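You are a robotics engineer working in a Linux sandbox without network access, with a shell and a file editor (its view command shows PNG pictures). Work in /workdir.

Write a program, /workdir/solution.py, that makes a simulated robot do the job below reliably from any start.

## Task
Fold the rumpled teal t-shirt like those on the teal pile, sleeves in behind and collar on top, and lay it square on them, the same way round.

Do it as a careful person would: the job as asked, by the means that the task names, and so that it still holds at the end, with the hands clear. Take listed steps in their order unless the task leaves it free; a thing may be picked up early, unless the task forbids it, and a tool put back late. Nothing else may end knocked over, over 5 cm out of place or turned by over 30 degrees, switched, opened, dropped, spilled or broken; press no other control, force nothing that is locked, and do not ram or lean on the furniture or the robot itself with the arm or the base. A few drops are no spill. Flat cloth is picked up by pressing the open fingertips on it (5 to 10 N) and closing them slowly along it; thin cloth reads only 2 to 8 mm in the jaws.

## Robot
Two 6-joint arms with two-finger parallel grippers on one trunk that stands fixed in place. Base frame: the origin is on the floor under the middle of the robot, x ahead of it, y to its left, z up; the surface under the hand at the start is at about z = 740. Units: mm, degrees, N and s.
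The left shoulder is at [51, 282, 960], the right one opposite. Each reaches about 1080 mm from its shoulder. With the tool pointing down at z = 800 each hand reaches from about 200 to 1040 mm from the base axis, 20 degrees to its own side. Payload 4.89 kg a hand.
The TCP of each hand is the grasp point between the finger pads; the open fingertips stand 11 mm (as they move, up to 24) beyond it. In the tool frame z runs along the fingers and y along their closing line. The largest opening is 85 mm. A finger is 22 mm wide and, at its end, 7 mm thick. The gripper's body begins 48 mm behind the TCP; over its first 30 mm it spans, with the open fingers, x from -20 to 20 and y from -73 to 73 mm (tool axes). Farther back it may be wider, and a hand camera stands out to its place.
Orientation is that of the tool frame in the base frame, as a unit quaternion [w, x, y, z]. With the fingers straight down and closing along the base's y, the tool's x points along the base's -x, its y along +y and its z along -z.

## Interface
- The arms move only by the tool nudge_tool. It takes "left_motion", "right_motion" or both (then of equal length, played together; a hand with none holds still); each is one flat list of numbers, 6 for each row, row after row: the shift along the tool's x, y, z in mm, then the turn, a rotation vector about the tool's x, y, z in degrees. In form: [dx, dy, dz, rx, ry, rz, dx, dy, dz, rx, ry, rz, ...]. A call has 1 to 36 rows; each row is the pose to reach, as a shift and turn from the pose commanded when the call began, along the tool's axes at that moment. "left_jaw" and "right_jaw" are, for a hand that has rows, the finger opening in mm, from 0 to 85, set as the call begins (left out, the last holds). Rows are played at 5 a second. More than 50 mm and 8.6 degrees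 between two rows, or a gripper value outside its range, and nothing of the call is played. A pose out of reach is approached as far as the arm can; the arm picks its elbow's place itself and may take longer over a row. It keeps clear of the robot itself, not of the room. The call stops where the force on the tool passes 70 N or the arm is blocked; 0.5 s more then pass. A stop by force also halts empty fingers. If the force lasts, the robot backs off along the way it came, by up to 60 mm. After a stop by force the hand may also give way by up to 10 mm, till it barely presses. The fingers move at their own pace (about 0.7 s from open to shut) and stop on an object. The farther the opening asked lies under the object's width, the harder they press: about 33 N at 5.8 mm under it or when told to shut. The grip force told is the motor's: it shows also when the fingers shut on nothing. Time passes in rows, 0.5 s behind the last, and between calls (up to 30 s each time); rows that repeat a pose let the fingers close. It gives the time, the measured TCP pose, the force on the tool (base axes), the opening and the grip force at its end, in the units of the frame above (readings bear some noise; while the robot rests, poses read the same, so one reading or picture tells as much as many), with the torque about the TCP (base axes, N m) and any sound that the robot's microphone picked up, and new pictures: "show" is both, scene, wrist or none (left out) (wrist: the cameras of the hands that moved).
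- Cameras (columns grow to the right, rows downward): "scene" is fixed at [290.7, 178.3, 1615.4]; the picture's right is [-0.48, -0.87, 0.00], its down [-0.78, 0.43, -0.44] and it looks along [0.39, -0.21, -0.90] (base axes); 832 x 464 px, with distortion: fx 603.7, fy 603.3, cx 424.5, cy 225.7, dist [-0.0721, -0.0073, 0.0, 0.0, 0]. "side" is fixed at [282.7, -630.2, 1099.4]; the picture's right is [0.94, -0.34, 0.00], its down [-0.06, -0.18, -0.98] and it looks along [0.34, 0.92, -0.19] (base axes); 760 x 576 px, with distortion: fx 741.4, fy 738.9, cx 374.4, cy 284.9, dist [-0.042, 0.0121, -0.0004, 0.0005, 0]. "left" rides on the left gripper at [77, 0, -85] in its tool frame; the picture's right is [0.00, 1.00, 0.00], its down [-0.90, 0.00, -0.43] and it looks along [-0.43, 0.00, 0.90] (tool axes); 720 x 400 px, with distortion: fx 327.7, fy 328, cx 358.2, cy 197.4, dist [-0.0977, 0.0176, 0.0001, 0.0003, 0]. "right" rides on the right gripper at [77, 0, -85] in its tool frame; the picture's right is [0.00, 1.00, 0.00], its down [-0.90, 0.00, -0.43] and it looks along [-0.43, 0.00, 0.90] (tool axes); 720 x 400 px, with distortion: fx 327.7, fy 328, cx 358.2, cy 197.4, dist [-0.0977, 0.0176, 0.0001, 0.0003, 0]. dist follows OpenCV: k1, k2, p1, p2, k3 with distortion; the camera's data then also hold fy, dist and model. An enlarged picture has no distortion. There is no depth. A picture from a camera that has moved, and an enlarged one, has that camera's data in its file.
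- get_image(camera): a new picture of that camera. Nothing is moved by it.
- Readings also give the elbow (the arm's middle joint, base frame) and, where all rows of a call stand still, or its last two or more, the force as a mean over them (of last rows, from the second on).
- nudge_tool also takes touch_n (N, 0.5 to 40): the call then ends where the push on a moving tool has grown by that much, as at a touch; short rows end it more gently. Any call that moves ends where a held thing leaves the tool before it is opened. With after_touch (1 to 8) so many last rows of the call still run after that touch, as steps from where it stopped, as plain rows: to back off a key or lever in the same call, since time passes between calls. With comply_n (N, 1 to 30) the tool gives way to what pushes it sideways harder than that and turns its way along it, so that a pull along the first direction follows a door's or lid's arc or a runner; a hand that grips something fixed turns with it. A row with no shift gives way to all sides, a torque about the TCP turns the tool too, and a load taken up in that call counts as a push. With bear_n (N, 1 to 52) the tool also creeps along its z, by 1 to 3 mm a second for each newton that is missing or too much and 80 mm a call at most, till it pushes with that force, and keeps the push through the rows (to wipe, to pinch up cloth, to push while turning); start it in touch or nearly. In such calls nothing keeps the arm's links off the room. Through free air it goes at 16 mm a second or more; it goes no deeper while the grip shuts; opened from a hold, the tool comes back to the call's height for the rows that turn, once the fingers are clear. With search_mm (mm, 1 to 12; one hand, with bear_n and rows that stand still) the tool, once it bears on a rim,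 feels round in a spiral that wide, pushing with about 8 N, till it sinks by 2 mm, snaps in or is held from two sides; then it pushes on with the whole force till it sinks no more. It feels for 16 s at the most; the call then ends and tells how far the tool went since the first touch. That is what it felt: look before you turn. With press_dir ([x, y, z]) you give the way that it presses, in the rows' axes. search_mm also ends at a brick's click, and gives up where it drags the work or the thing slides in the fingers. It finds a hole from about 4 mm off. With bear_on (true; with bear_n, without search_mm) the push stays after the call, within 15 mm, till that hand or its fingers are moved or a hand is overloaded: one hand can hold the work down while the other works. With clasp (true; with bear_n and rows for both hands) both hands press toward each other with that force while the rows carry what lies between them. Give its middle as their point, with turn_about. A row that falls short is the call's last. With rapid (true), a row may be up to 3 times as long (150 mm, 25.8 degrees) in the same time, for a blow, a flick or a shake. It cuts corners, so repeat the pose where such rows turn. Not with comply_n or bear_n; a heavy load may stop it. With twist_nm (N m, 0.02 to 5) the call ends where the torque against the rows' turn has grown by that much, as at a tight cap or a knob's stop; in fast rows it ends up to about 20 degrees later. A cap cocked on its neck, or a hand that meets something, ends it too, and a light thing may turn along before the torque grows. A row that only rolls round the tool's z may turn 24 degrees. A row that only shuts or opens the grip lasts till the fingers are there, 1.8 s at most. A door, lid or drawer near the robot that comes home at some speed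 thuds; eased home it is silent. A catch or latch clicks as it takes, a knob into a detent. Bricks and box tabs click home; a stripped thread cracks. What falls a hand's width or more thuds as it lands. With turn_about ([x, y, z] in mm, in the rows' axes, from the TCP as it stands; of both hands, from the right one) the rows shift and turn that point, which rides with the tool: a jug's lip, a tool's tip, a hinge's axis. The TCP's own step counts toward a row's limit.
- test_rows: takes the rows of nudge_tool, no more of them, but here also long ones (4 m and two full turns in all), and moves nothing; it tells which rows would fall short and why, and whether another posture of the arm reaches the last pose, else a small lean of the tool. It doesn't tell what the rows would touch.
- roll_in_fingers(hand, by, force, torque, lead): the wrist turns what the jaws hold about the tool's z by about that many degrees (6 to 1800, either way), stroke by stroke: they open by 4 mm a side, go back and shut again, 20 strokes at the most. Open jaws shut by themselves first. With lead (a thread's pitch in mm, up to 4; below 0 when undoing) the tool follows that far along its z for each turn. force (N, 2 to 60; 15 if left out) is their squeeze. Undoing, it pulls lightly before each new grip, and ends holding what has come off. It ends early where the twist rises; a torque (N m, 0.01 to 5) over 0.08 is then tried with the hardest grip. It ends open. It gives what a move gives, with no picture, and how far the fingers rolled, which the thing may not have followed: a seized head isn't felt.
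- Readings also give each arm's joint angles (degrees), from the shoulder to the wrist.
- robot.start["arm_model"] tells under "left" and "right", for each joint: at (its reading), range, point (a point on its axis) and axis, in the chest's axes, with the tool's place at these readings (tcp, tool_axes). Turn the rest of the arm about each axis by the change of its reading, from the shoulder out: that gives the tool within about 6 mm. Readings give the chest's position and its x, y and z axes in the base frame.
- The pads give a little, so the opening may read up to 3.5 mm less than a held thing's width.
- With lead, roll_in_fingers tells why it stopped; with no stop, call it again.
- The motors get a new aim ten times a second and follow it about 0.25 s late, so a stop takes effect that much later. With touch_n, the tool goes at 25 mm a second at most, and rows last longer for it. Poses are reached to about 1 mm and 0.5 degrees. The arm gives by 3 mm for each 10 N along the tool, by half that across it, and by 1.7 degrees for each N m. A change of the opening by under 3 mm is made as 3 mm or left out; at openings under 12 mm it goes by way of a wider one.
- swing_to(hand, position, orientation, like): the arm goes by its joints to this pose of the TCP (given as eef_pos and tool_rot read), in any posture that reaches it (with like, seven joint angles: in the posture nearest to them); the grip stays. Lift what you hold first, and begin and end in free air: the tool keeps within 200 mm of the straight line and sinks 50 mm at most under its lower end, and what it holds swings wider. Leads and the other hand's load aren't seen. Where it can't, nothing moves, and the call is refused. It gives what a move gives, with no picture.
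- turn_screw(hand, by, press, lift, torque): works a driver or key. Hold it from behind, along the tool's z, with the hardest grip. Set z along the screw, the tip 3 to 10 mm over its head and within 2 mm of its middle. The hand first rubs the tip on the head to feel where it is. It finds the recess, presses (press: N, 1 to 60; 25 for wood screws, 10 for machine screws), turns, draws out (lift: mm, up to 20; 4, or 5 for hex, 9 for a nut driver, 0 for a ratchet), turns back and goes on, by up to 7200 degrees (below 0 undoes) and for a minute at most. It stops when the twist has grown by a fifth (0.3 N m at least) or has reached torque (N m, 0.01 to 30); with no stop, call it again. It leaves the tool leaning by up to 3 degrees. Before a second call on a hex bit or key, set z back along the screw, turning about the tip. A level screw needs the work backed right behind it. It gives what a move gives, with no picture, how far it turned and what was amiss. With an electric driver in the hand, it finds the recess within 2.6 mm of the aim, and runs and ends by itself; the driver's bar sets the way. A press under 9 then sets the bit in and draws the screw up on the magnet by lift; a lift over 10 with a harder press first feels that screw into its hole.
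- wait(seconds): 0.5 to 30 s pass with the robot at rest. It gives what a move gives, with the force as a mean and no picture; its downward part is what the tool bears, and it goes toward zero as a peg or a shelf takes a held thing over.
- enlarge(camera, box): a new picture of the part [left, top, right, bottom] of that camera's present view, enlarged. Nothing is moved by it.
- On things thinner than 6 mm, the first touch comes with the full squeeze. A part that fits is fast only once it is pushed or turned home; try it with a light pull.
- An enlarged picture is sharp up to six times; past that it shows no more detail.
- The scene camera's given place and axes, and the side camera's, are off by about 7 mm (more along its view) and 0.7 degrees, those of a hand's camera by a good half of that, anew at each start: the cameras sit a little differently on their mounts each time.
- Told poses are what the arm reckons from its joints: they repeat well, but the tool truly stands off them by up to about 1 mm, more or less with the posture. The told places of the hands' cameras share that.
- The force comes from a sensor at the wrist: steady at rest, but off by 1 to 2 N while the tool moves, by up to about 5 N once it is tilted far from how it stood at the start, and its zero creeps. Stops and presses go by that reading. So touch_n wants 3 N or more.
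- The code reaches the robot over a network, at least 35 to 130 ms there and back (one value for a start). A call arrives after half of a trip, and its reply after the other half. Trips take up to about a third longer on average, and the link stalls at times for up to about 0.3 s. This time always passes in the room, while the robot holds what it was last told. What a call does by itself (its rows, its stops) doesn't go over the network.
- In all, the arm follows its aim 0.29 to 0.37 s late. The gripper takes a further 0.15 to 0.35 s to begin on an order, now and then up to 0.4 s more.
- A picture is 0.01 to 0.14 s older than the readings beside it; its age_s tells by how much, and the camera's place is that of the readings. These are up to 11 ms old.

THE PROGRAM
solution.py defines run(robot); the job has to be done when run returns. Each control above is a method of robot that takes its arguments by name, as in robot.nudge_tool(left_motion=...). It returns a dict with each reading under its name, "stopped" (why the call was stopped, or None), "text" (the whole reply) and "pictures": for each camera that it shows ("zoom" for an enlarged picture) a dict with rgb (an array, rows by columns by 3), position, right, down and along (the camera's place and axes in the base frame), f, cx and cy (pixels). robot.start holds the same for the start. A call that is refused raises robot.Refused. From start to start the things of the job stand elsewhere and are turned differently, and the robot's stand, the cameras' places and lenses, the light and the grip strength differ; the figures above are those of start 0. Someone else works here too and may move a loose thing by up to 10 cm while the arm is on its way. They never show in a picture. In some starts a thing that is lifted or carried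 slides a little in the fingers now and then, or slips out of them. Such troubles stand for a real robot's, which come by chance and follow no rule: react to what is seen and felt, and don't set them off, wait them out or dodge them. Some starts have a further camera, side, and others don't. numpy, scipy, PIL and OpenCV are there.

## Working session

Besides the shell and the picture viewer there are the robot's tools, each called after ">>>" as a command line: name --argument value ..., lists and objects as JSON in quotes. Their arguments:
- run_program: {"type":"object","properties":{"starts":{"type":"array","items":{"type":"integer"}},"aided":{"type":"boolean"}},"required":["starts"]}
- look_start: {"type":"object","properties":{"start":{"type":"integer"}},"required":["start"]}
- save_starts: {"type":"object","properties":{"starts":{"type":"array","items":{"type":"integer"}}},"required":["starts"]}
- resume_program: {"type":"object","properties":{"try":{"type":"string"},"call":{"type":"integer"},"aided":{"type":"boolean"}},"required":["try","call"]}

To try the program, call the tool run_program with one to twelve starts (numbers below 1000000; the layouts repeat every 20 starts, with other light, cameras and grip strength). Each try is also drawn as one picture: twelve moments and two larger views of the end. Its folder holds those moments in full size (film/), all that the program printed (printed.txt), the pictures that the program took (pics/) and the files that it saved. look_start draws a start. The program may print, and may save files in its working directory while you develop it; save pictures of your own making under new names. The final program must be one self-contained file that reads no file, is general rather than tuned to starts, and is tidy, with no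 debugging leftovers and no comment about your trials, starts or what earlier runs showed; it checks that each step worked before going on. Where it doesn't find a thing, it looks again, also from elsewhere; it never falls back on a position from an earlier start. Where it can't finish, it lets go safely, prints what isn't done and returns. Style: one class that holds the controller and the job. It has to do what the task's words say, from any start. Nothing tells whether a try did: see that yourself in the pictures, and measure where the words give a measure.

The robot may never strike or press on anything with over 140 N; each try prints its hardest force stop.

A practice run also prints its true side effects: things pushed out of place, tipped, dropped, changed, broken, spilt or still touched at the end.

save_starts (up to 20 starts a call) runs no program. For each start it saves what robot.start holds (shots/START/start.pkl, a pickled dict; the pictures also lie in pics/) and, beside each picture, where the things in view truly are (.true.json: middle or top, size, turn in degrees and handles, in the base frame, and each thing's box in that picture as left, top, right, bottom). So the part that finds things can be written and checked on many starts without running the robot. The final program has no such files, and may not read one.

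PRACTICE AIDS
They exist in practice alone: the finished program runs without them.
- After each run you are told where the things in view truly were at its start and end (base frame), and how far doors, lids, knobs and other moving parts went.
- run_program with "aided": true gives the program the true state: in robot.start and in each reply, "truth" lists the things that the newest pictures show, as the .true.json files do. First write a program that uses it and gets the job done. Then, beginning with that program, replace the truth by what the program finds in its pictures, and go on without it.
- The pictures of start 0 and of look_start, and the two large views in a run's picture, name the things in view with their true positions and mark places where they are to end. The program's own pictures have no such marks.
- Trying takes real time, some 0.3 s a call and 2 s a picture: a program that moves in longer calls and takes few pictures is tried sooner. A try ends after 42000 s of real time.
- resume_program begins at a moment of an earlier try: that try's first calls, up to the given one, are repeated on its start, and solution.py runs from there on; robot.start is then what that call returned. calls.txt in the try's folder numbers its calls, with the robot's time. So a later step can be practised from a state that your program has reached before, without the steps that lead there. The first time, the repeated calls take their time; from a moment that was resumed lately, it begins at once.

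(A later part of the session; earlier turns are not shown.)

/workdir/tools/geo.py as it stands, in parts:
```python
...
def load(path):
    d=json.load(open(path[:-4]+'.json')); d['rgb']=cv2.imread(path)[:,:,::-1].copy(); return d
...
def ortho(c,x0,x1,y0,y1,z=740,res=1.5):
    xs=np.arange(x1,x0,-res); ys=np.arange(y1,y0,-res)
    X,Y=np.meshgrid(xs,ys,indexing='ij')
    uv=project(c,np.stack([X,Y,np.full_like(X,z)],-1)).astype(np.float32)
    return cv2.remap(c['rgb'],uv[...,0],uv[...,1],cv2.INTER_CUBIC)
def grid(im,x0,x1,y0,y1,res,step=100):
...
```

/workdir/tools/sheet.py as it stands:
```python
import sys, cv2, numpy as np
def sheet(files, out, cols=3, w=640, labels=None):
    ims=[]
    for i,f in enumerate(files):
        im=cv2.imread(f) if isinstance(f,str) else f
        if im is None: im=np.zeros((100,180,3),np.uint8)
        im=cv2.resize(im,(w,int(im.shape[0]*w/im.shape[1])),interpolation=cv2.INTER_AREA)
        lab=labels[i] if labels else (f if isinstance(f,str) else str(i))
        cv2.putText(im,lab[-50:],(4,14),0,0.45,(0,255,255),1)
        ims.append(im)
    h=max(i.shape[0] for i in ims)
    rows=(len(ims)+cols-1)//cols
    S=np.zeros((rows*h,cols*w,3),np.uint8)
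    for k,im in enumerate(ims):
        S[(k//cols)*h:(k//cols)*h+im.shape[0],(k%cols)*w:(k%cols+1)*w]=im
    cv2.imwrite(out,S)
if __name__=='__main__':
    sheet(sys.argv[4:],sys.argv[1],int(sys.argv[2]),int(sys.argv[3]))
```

```bash
cd /workdir; ls runs/004_start25/pics | grep png | tr '\n' ' '; echo; ls runs/004_start0/pics | grep png | tr '\n' ' '; python3 - <<'E'
import sys,glob; sys.path.insert(0,'tools')
from sheet import sheet
fs=[]
for k in (25,20):
    P=sorted(glob.glob(f'runs/004_start{k}/pics/*.png'))
    g=lambda c:[p for p in P if c in p]
    fs+=[g('side')[-3],g('scene')[-3],g('scene')[-1],g('left')[-2],g('right')[-2],g('side')[-1]]
sheet(fs,'view/b.png',3,640)
E
```

```text
000_left.png 000_right.png 000_scene.png 000_side.png 005_right.png 005_scene.png 006_side.png 007_left.png 008_left.png 008_scene.png 009_left.png 009_scene.png 010_left.png 010_scene.png 013_left.png 013_right.png 013_scene.png 014_side.png 015_right.png 015_scene.png 016_right.png 016_scene.png 017_right.png 017_scene.png 018_left.png 018_right.png 018_scene.png 019_side.png 020_left.png 020_right.png 020_scene.png 021_side.png 023_left.png 023_right.png 023_scene.png 024_left.png 024_right.png 024_scene.png 025_side.png 
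000_left.png 000_right.png 000_scene.png 000_side.png 005_right.png 005_scene.png 006_left.png 007_side.png 008_left.png 008_right.png 008_scene.png 009_left.png 009_scene.png 010_left.png 010_scene.png 014_left.png 014_right.png 014_scene.png 015_side.png 016_left.png 016_right.png 016_scene.png 017_right.png 017_scene.png 018_right.png 018_scene.png 019_left.png 019_right.png 019_scene.png 020_side.png 021_left.png 021_right.png 021_scene.png 022_side.png 023_zoom.png 024_zoom.png 
```

View /workdir/view/b.png

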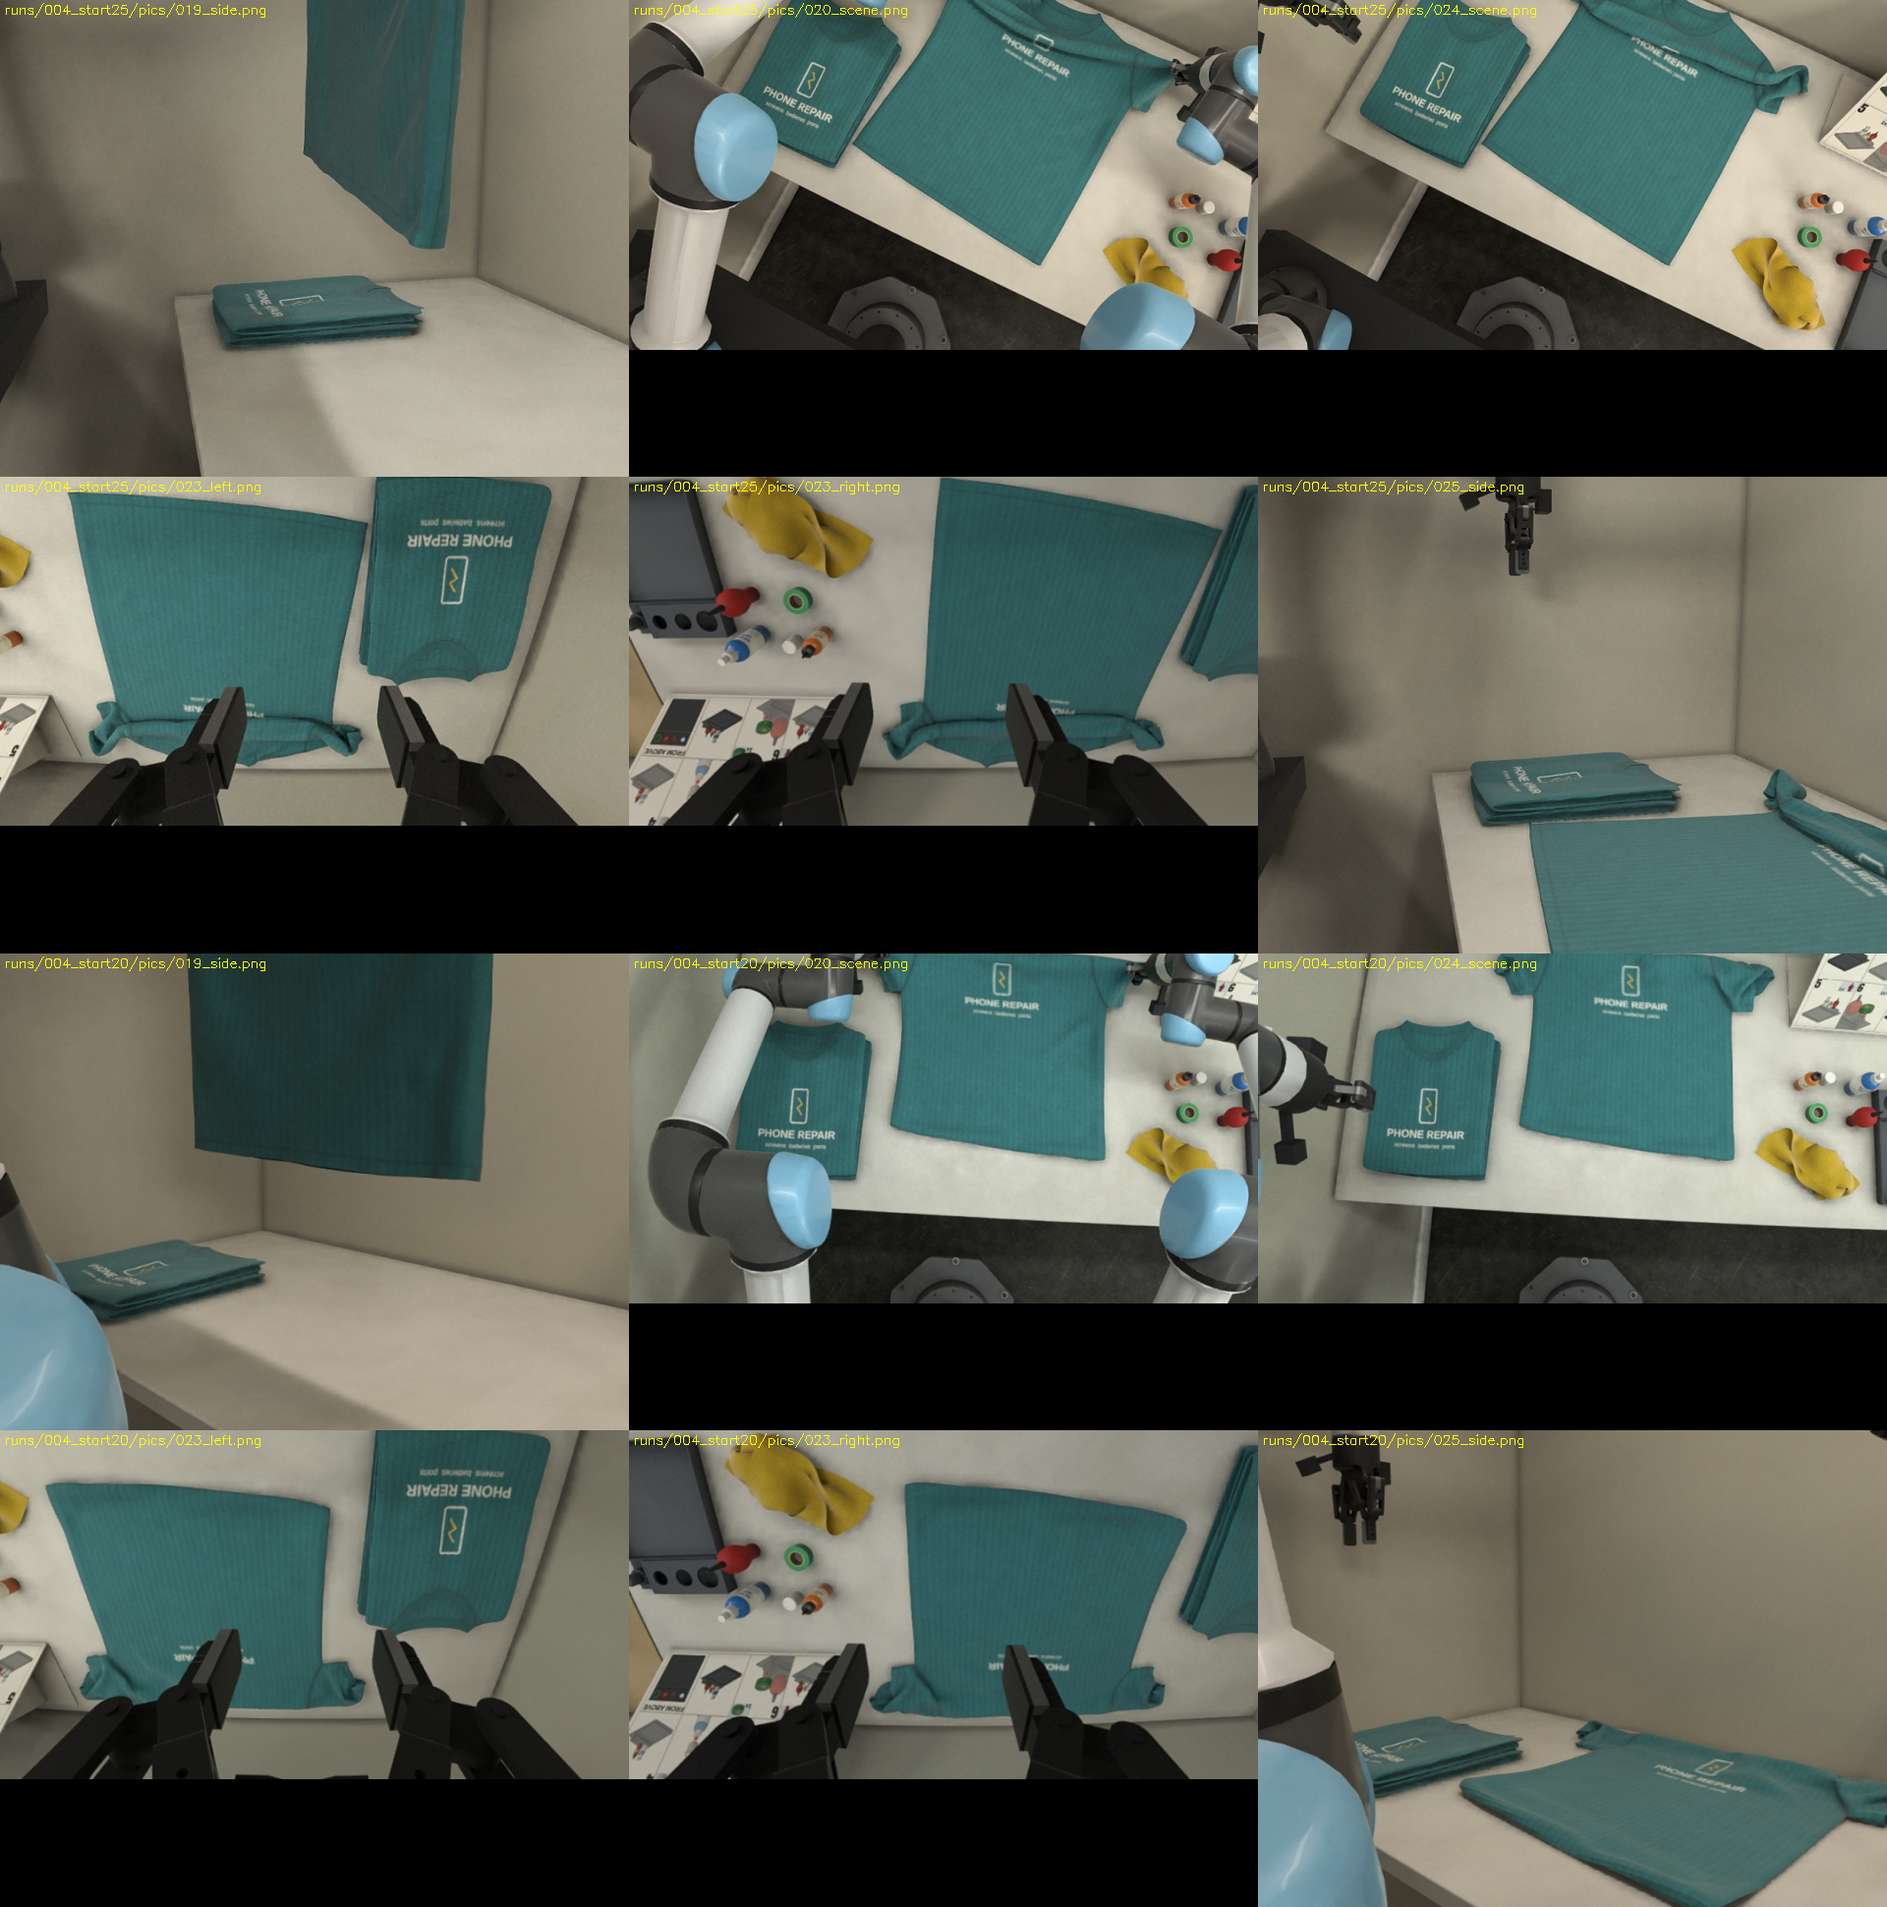

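```bash
cd /workdir; python3 - <<'E'
import sys; sys.path.insert(0,'tools')
from geo import *
B=(380,1130,-480,560)
ims=[grid(ortho(load(f),*B,z=743,res=1.1),*B,1.1) for f in ['runs/004_start25/pics/024_scene.png','runs/004_start25/pics/023_left.png']]
cv2.imwrite('view/a.png',np.hstack(ims)[:,:,::-1])
from sheet import sheet
import glob
fs=[]
for k in (0,7,8,9,19,28,29):
    P=sorted(glob.glob(f'runs/004_start{k}/pics/*.png'))
    g=lambda c:[p for p in P if c in p]
    S=g('scene')
    fs+=[S[-9],S[-5],S[-1],g('side')[-2]]
sheet([cv2.resize(cv2.imread(f),(480,270)) for f in fs],'view/b.png',4,480,[f[9:] for f in fs])
E
```

```text
(no output)
```

View /workdir/view/a.png

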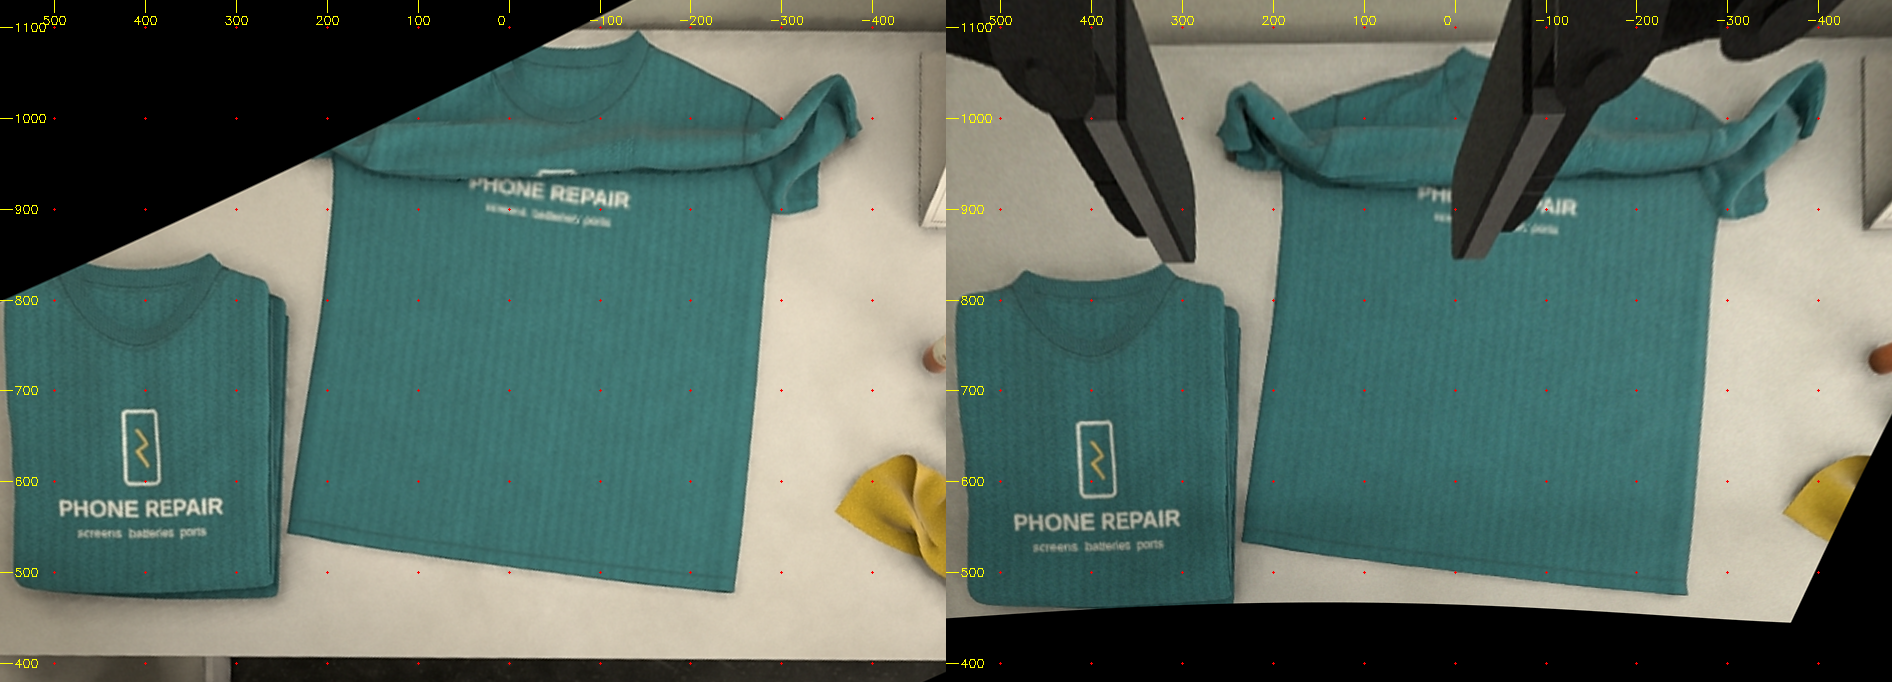

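View /workdir/view/b.png

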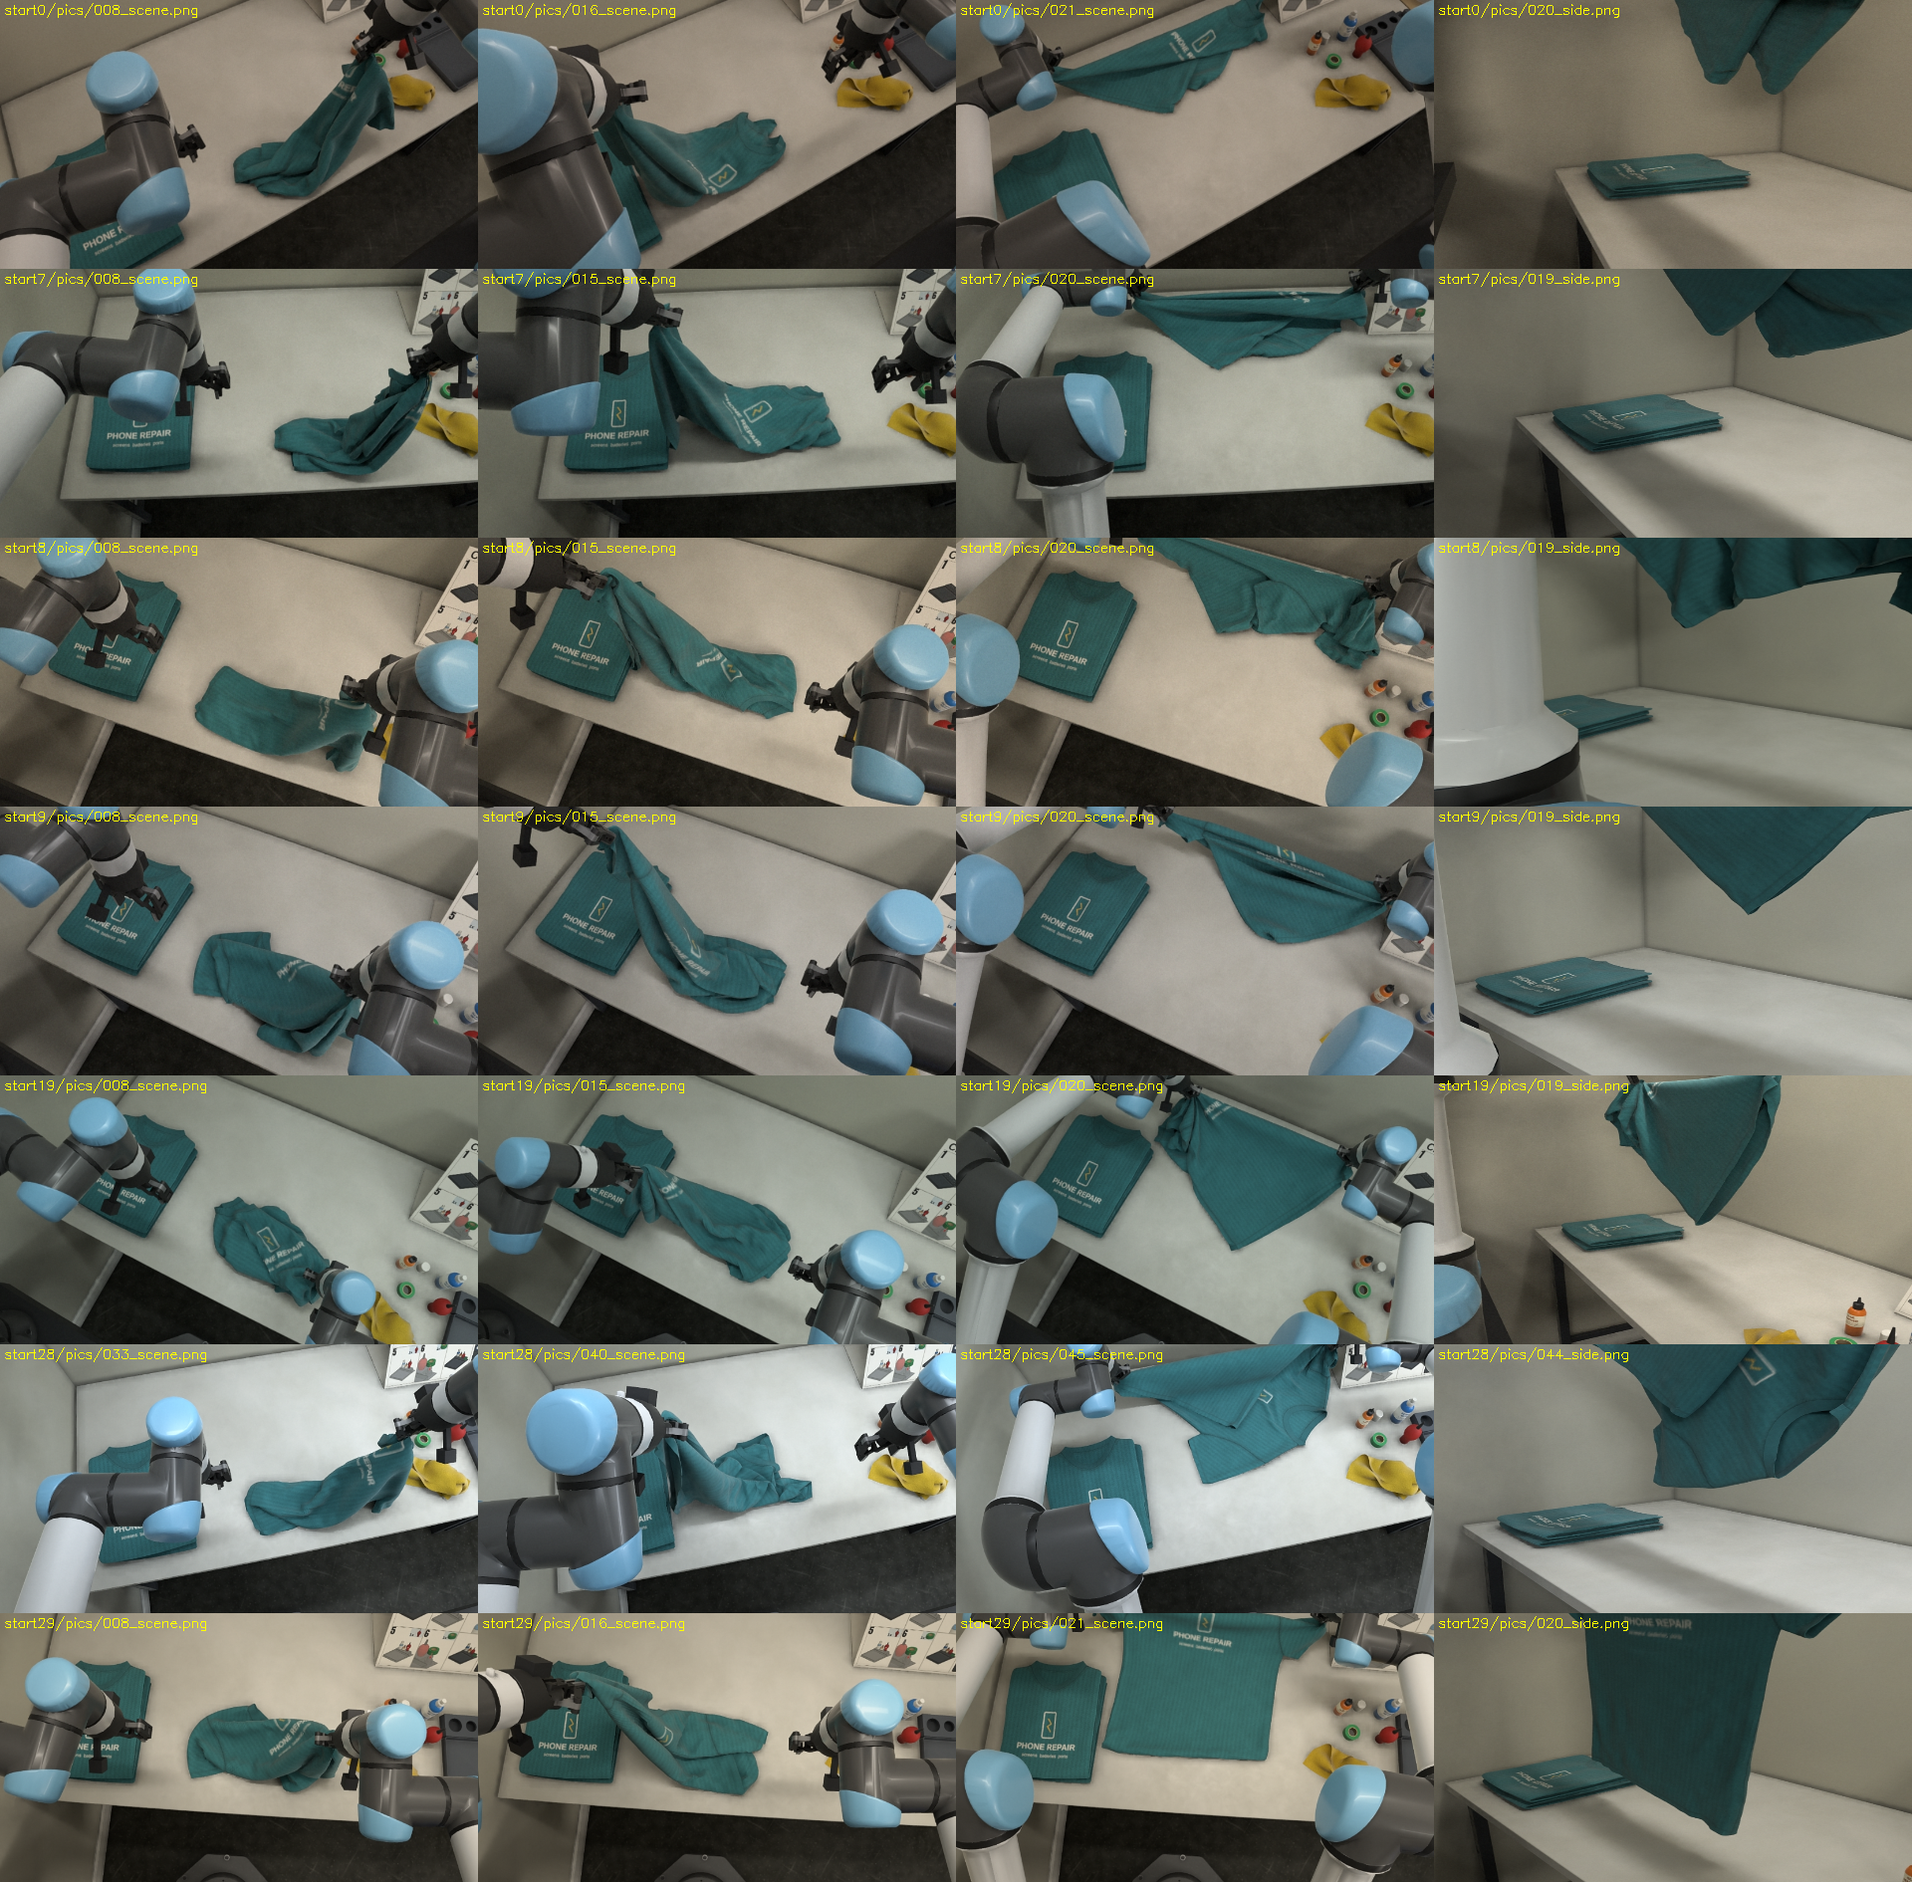

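```bash
cd /workdir; grep '^\[[0-9]' runs/004_start28/printed.txt | grep ' l p' | head -22 | sed 's/ r p\[.*stop=/ stop=/' | cut -c1-90; for k in 0 5 7 8 9 18 19 27 28 29; do echo "-- $k"; grep '^\[[0-9]' runs/004_start$k/printed.txt | grep ' l p' | tail -10 | head -3 | sed 's/ r p\[.*stop=/ stop=/' | cut -c1-80; done; python3 - <<'E'
import sys,glob; sys.path.insert(0,'tools')
from sheet import sheet
fs=[]
for k in (0,5,18,27):
    P=sorted(glob.glob(f'runs/004_start{k}/pics/*.png'))
    g=lambda c:[p for p in P if c in p]
    fs+=[g('left')[2],g('left')[4],g('right')[-5],g('right')[-3]]
sheet(fs,'view/b.png',4,450)
E
```

```text
[6|2.0] l p[600.3, 330.3, 829.9] F[0.8, 0.2, 0.3] w0.0 stop=None
[16|4.1] l p[599.9, 329.9, 802.8] F[0.1, -0.3, 0.8] w0.0 stop=stopped in row 4 (left hand)
[23|5.4] l p[599.9, 330.0, 802.8] F[0.0, -0.4, 0.8] w0.0 stop=None
[37|6.9] l p[579.7, 330.2, 803.2] F[0.4, -0.2, 0.4] w0.0 stop=None
[47|9.2] l p[800.4, 200.1, 772.8] F[1.0, 0.1, 1.2] w0.0 stop=None
[52|10.6] l p[800.1, 200.6, 763.8] F[-0.3, -0.9, 2.3] w0.0 stop=stopped in row 4 (left han
[57|11.9] l p[800.0, 200.6, 763.8] F[-0.2, -0.7, 1.3] w0.0 stop=None
[63|13.4] l p[799.6, 199.3, 774.7] F[-0.2, -0.8, 0.0] w20.0 stop=None
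[68|14.9] l p[800.0, 199.5, 764.1] F[0.1, -0.3, 2.6] w20.0 stop=stopped in row 4 (left han
[72|16.1] l p[800.0, 199.4, 764.1] F[0.2, -0.4, 1.7] w20.0 stop=None
[77|17.6] l p[800.1, 200.6, 774.6] F[0.3, 0.0, 0.8] w40.0 stop=None
[82|19.1] l p[800.2, 200.2, 762.6] F[0.1, 0.2, 2.1] w40.0 stop=stopped in row 5 (left hand
[88|20.4] l p[800.2, 200.2, 762.6] F[0.2, 0.2, 1.2] w40.0 stop=None
[92|21.9] l p[799.9, 200.2, 774.8] F[-0.1, -0.2, 0.4] w60.0 stop=None
[100|23.5] l p[799.7, 200.1, 758.8] F[0.7, 0.4, 1.8] w60.0 stop=stopped in row 5 (left han
[105|24.8] l p[799.6, 200.0, 758.8] F[1.0, 0.5, 1.2] w60.0 stop=None
[113|26.3] l p[800.3, 199.5, 774.4] F[-0.6, 0.2, 0.4] w84.8 stop=None
[122|27.9] l p[799.9, 200.4, 764.5] F[0.1, -1.5, 2.8] w85.2 stop=stopped in row 5 (left ha
[130|29.1] l p[799.8, 199.9, 764.5] F[0.5, 1.0, 3.6] w85.2 stop=None
[138|31.0] l p[800.3, 201.5, 999.0] F[0.0, -0.8, 0.8] w84.8 stop=None
[146|33.7] l p[429.6, 329.2, 1050.4] F[0.2, -1.2, 0.7] w84.8 stop=None
[206|35.0] l p[429.6, 329.1, 1050.6] F[0.6, -1.5, 1.2] w84.8 stop=None
-- 0
[956|16.6] l p[574.0, 5.3, 766.6] F[-1.1, 0.6, 8.7] w40.5 stop=None
[1331|23.0] l p[574.8, 6.2, 768.4] F[-0.2, 0.1, 12.3] w7.5 stop=None
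[1438|25.1] l p[574.7, 6.1, 913.1] F[0.3, -0.2, -0.3] w6.5 stop=None
-- 5
[1033|17.8] l p[613.0, -8.5, 766.9] F[-1.8, 1.4, 9.2] w25.7 stop=None
[1174|20.0] l p[613.3, -7.8, 766.6] F[-1.6, 1.8, 9.5] w1.6 stop=None
[1304|22.1] l p[613.4, -7.5, 913.4] F[-0.2, 0.0, -0.7] w1.6 stop=None
-- 7
[930|15.8] l p[557.2, -11.7, 767.2] F[-2.3, -1.3, 12.5] w51.1 stop=None
[1311|22.1] l p[557.3, -11.2, 771.2] F[0.5, 0.4, 6.0] w6.4 stop=None
[1379|23.3] l p[556.9, -10.6, 919.1] F[0.1, -0.5, -0.2] w6.0 stop=None
-- 8
[984|16.5] l p[497.9, 51.7, 767.4] F[1.1, 0.9, 9.9] w40.4 stop=None
[1183|19.5] l p[497.7, 51.6, 768.9] F[-0.1, -0.4, 14.4] w4.0 stop=None
[1298|21.5] l p[498.5, 49.1, 912.7] F[-0.4, 0.4, -0.5] w4.0 stop=None
-- 9
[1270|19.6] l p[521.8, 66.6, 764.9] F[-0.5, -0.5, 1.9] w41.0 stop=None
[1588|26.1] l p[522.5, 66.8, 766.5] F[1.3, 0.3, 6.4] w4.3 stop=None
[1655|27.4] l p[523.1, 66.2, 914.0] F[-0.1, 0.3, 0.0] w3.9 stop=None
-- 18
[1295|21.1] l p[581.4, -16.7, 766.0] F[-1.3, -0.4, 8.4] w40.3 stop=None
[1499|24.0] l p[582.5, -16.6, 768.1] F[-0.2, 0.7, 12.4] w4.0 stop=None
[1646|26.4] l p[581.8, -16.0, 912.7] F[0.1, -0.2, -0.6] w4.0 stop=None
-- 19
[1118|17.0] l p[596.3, -23.9, 771.9] F[-1.9, 2.2, 16.4] w26.0 stop=None
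[1632|23.4] l p[596.8, -24.5, 771.7] F[-1.6, -1.5, 15.4] w6.0 stop=None
[1789|25.7] l p[596.4, -25.2, 914.6] F[0.1, 0.1, 0.3] w5.3 stop=None
-- 27
[963|15.0] l p[562.5, -16.6, 767.7] F[0.0, 0.5, 9.6] w30.5 stop=None
[1374|21.4] l p[562.8, -17.2, 768.1] F[0.5, 0.5, 9.7] w3.5 stop=None
[1495|23.6] l p[562.2, -16.8, 913.6] F[-0.3, 0.0, -0.8] w3.2 stop=None
-- 28
[907|47.3] l p[481.5, 40.3, 761.9] F[0.5, 0.5, 7.7] w60.8 stop=None
[1059|50.2] l p[483.8, 39.6, 766.9] F[3.4, -0.3, 19.1] w3.6 stop=None
[1174|52.2] l p[484.0, 38.1, 909.3] F[0.7, 0.6, -0.1] w3.6 stop=None
-- 29
[1038|16.2] l p[522.0, 62.2, 763.4] F[0.2, 0.3, 1.9] w50.4 stop=None
[1251|19.3] l p[522.0, 61.8, 766.2] F[-0.1, 0.3, 10.0] w3.8 stop=None
[1375|21.3] l p[522.9, 61.2, 913.1] F[0.3, -0.4, -0.3] w3.8 stop=None
```

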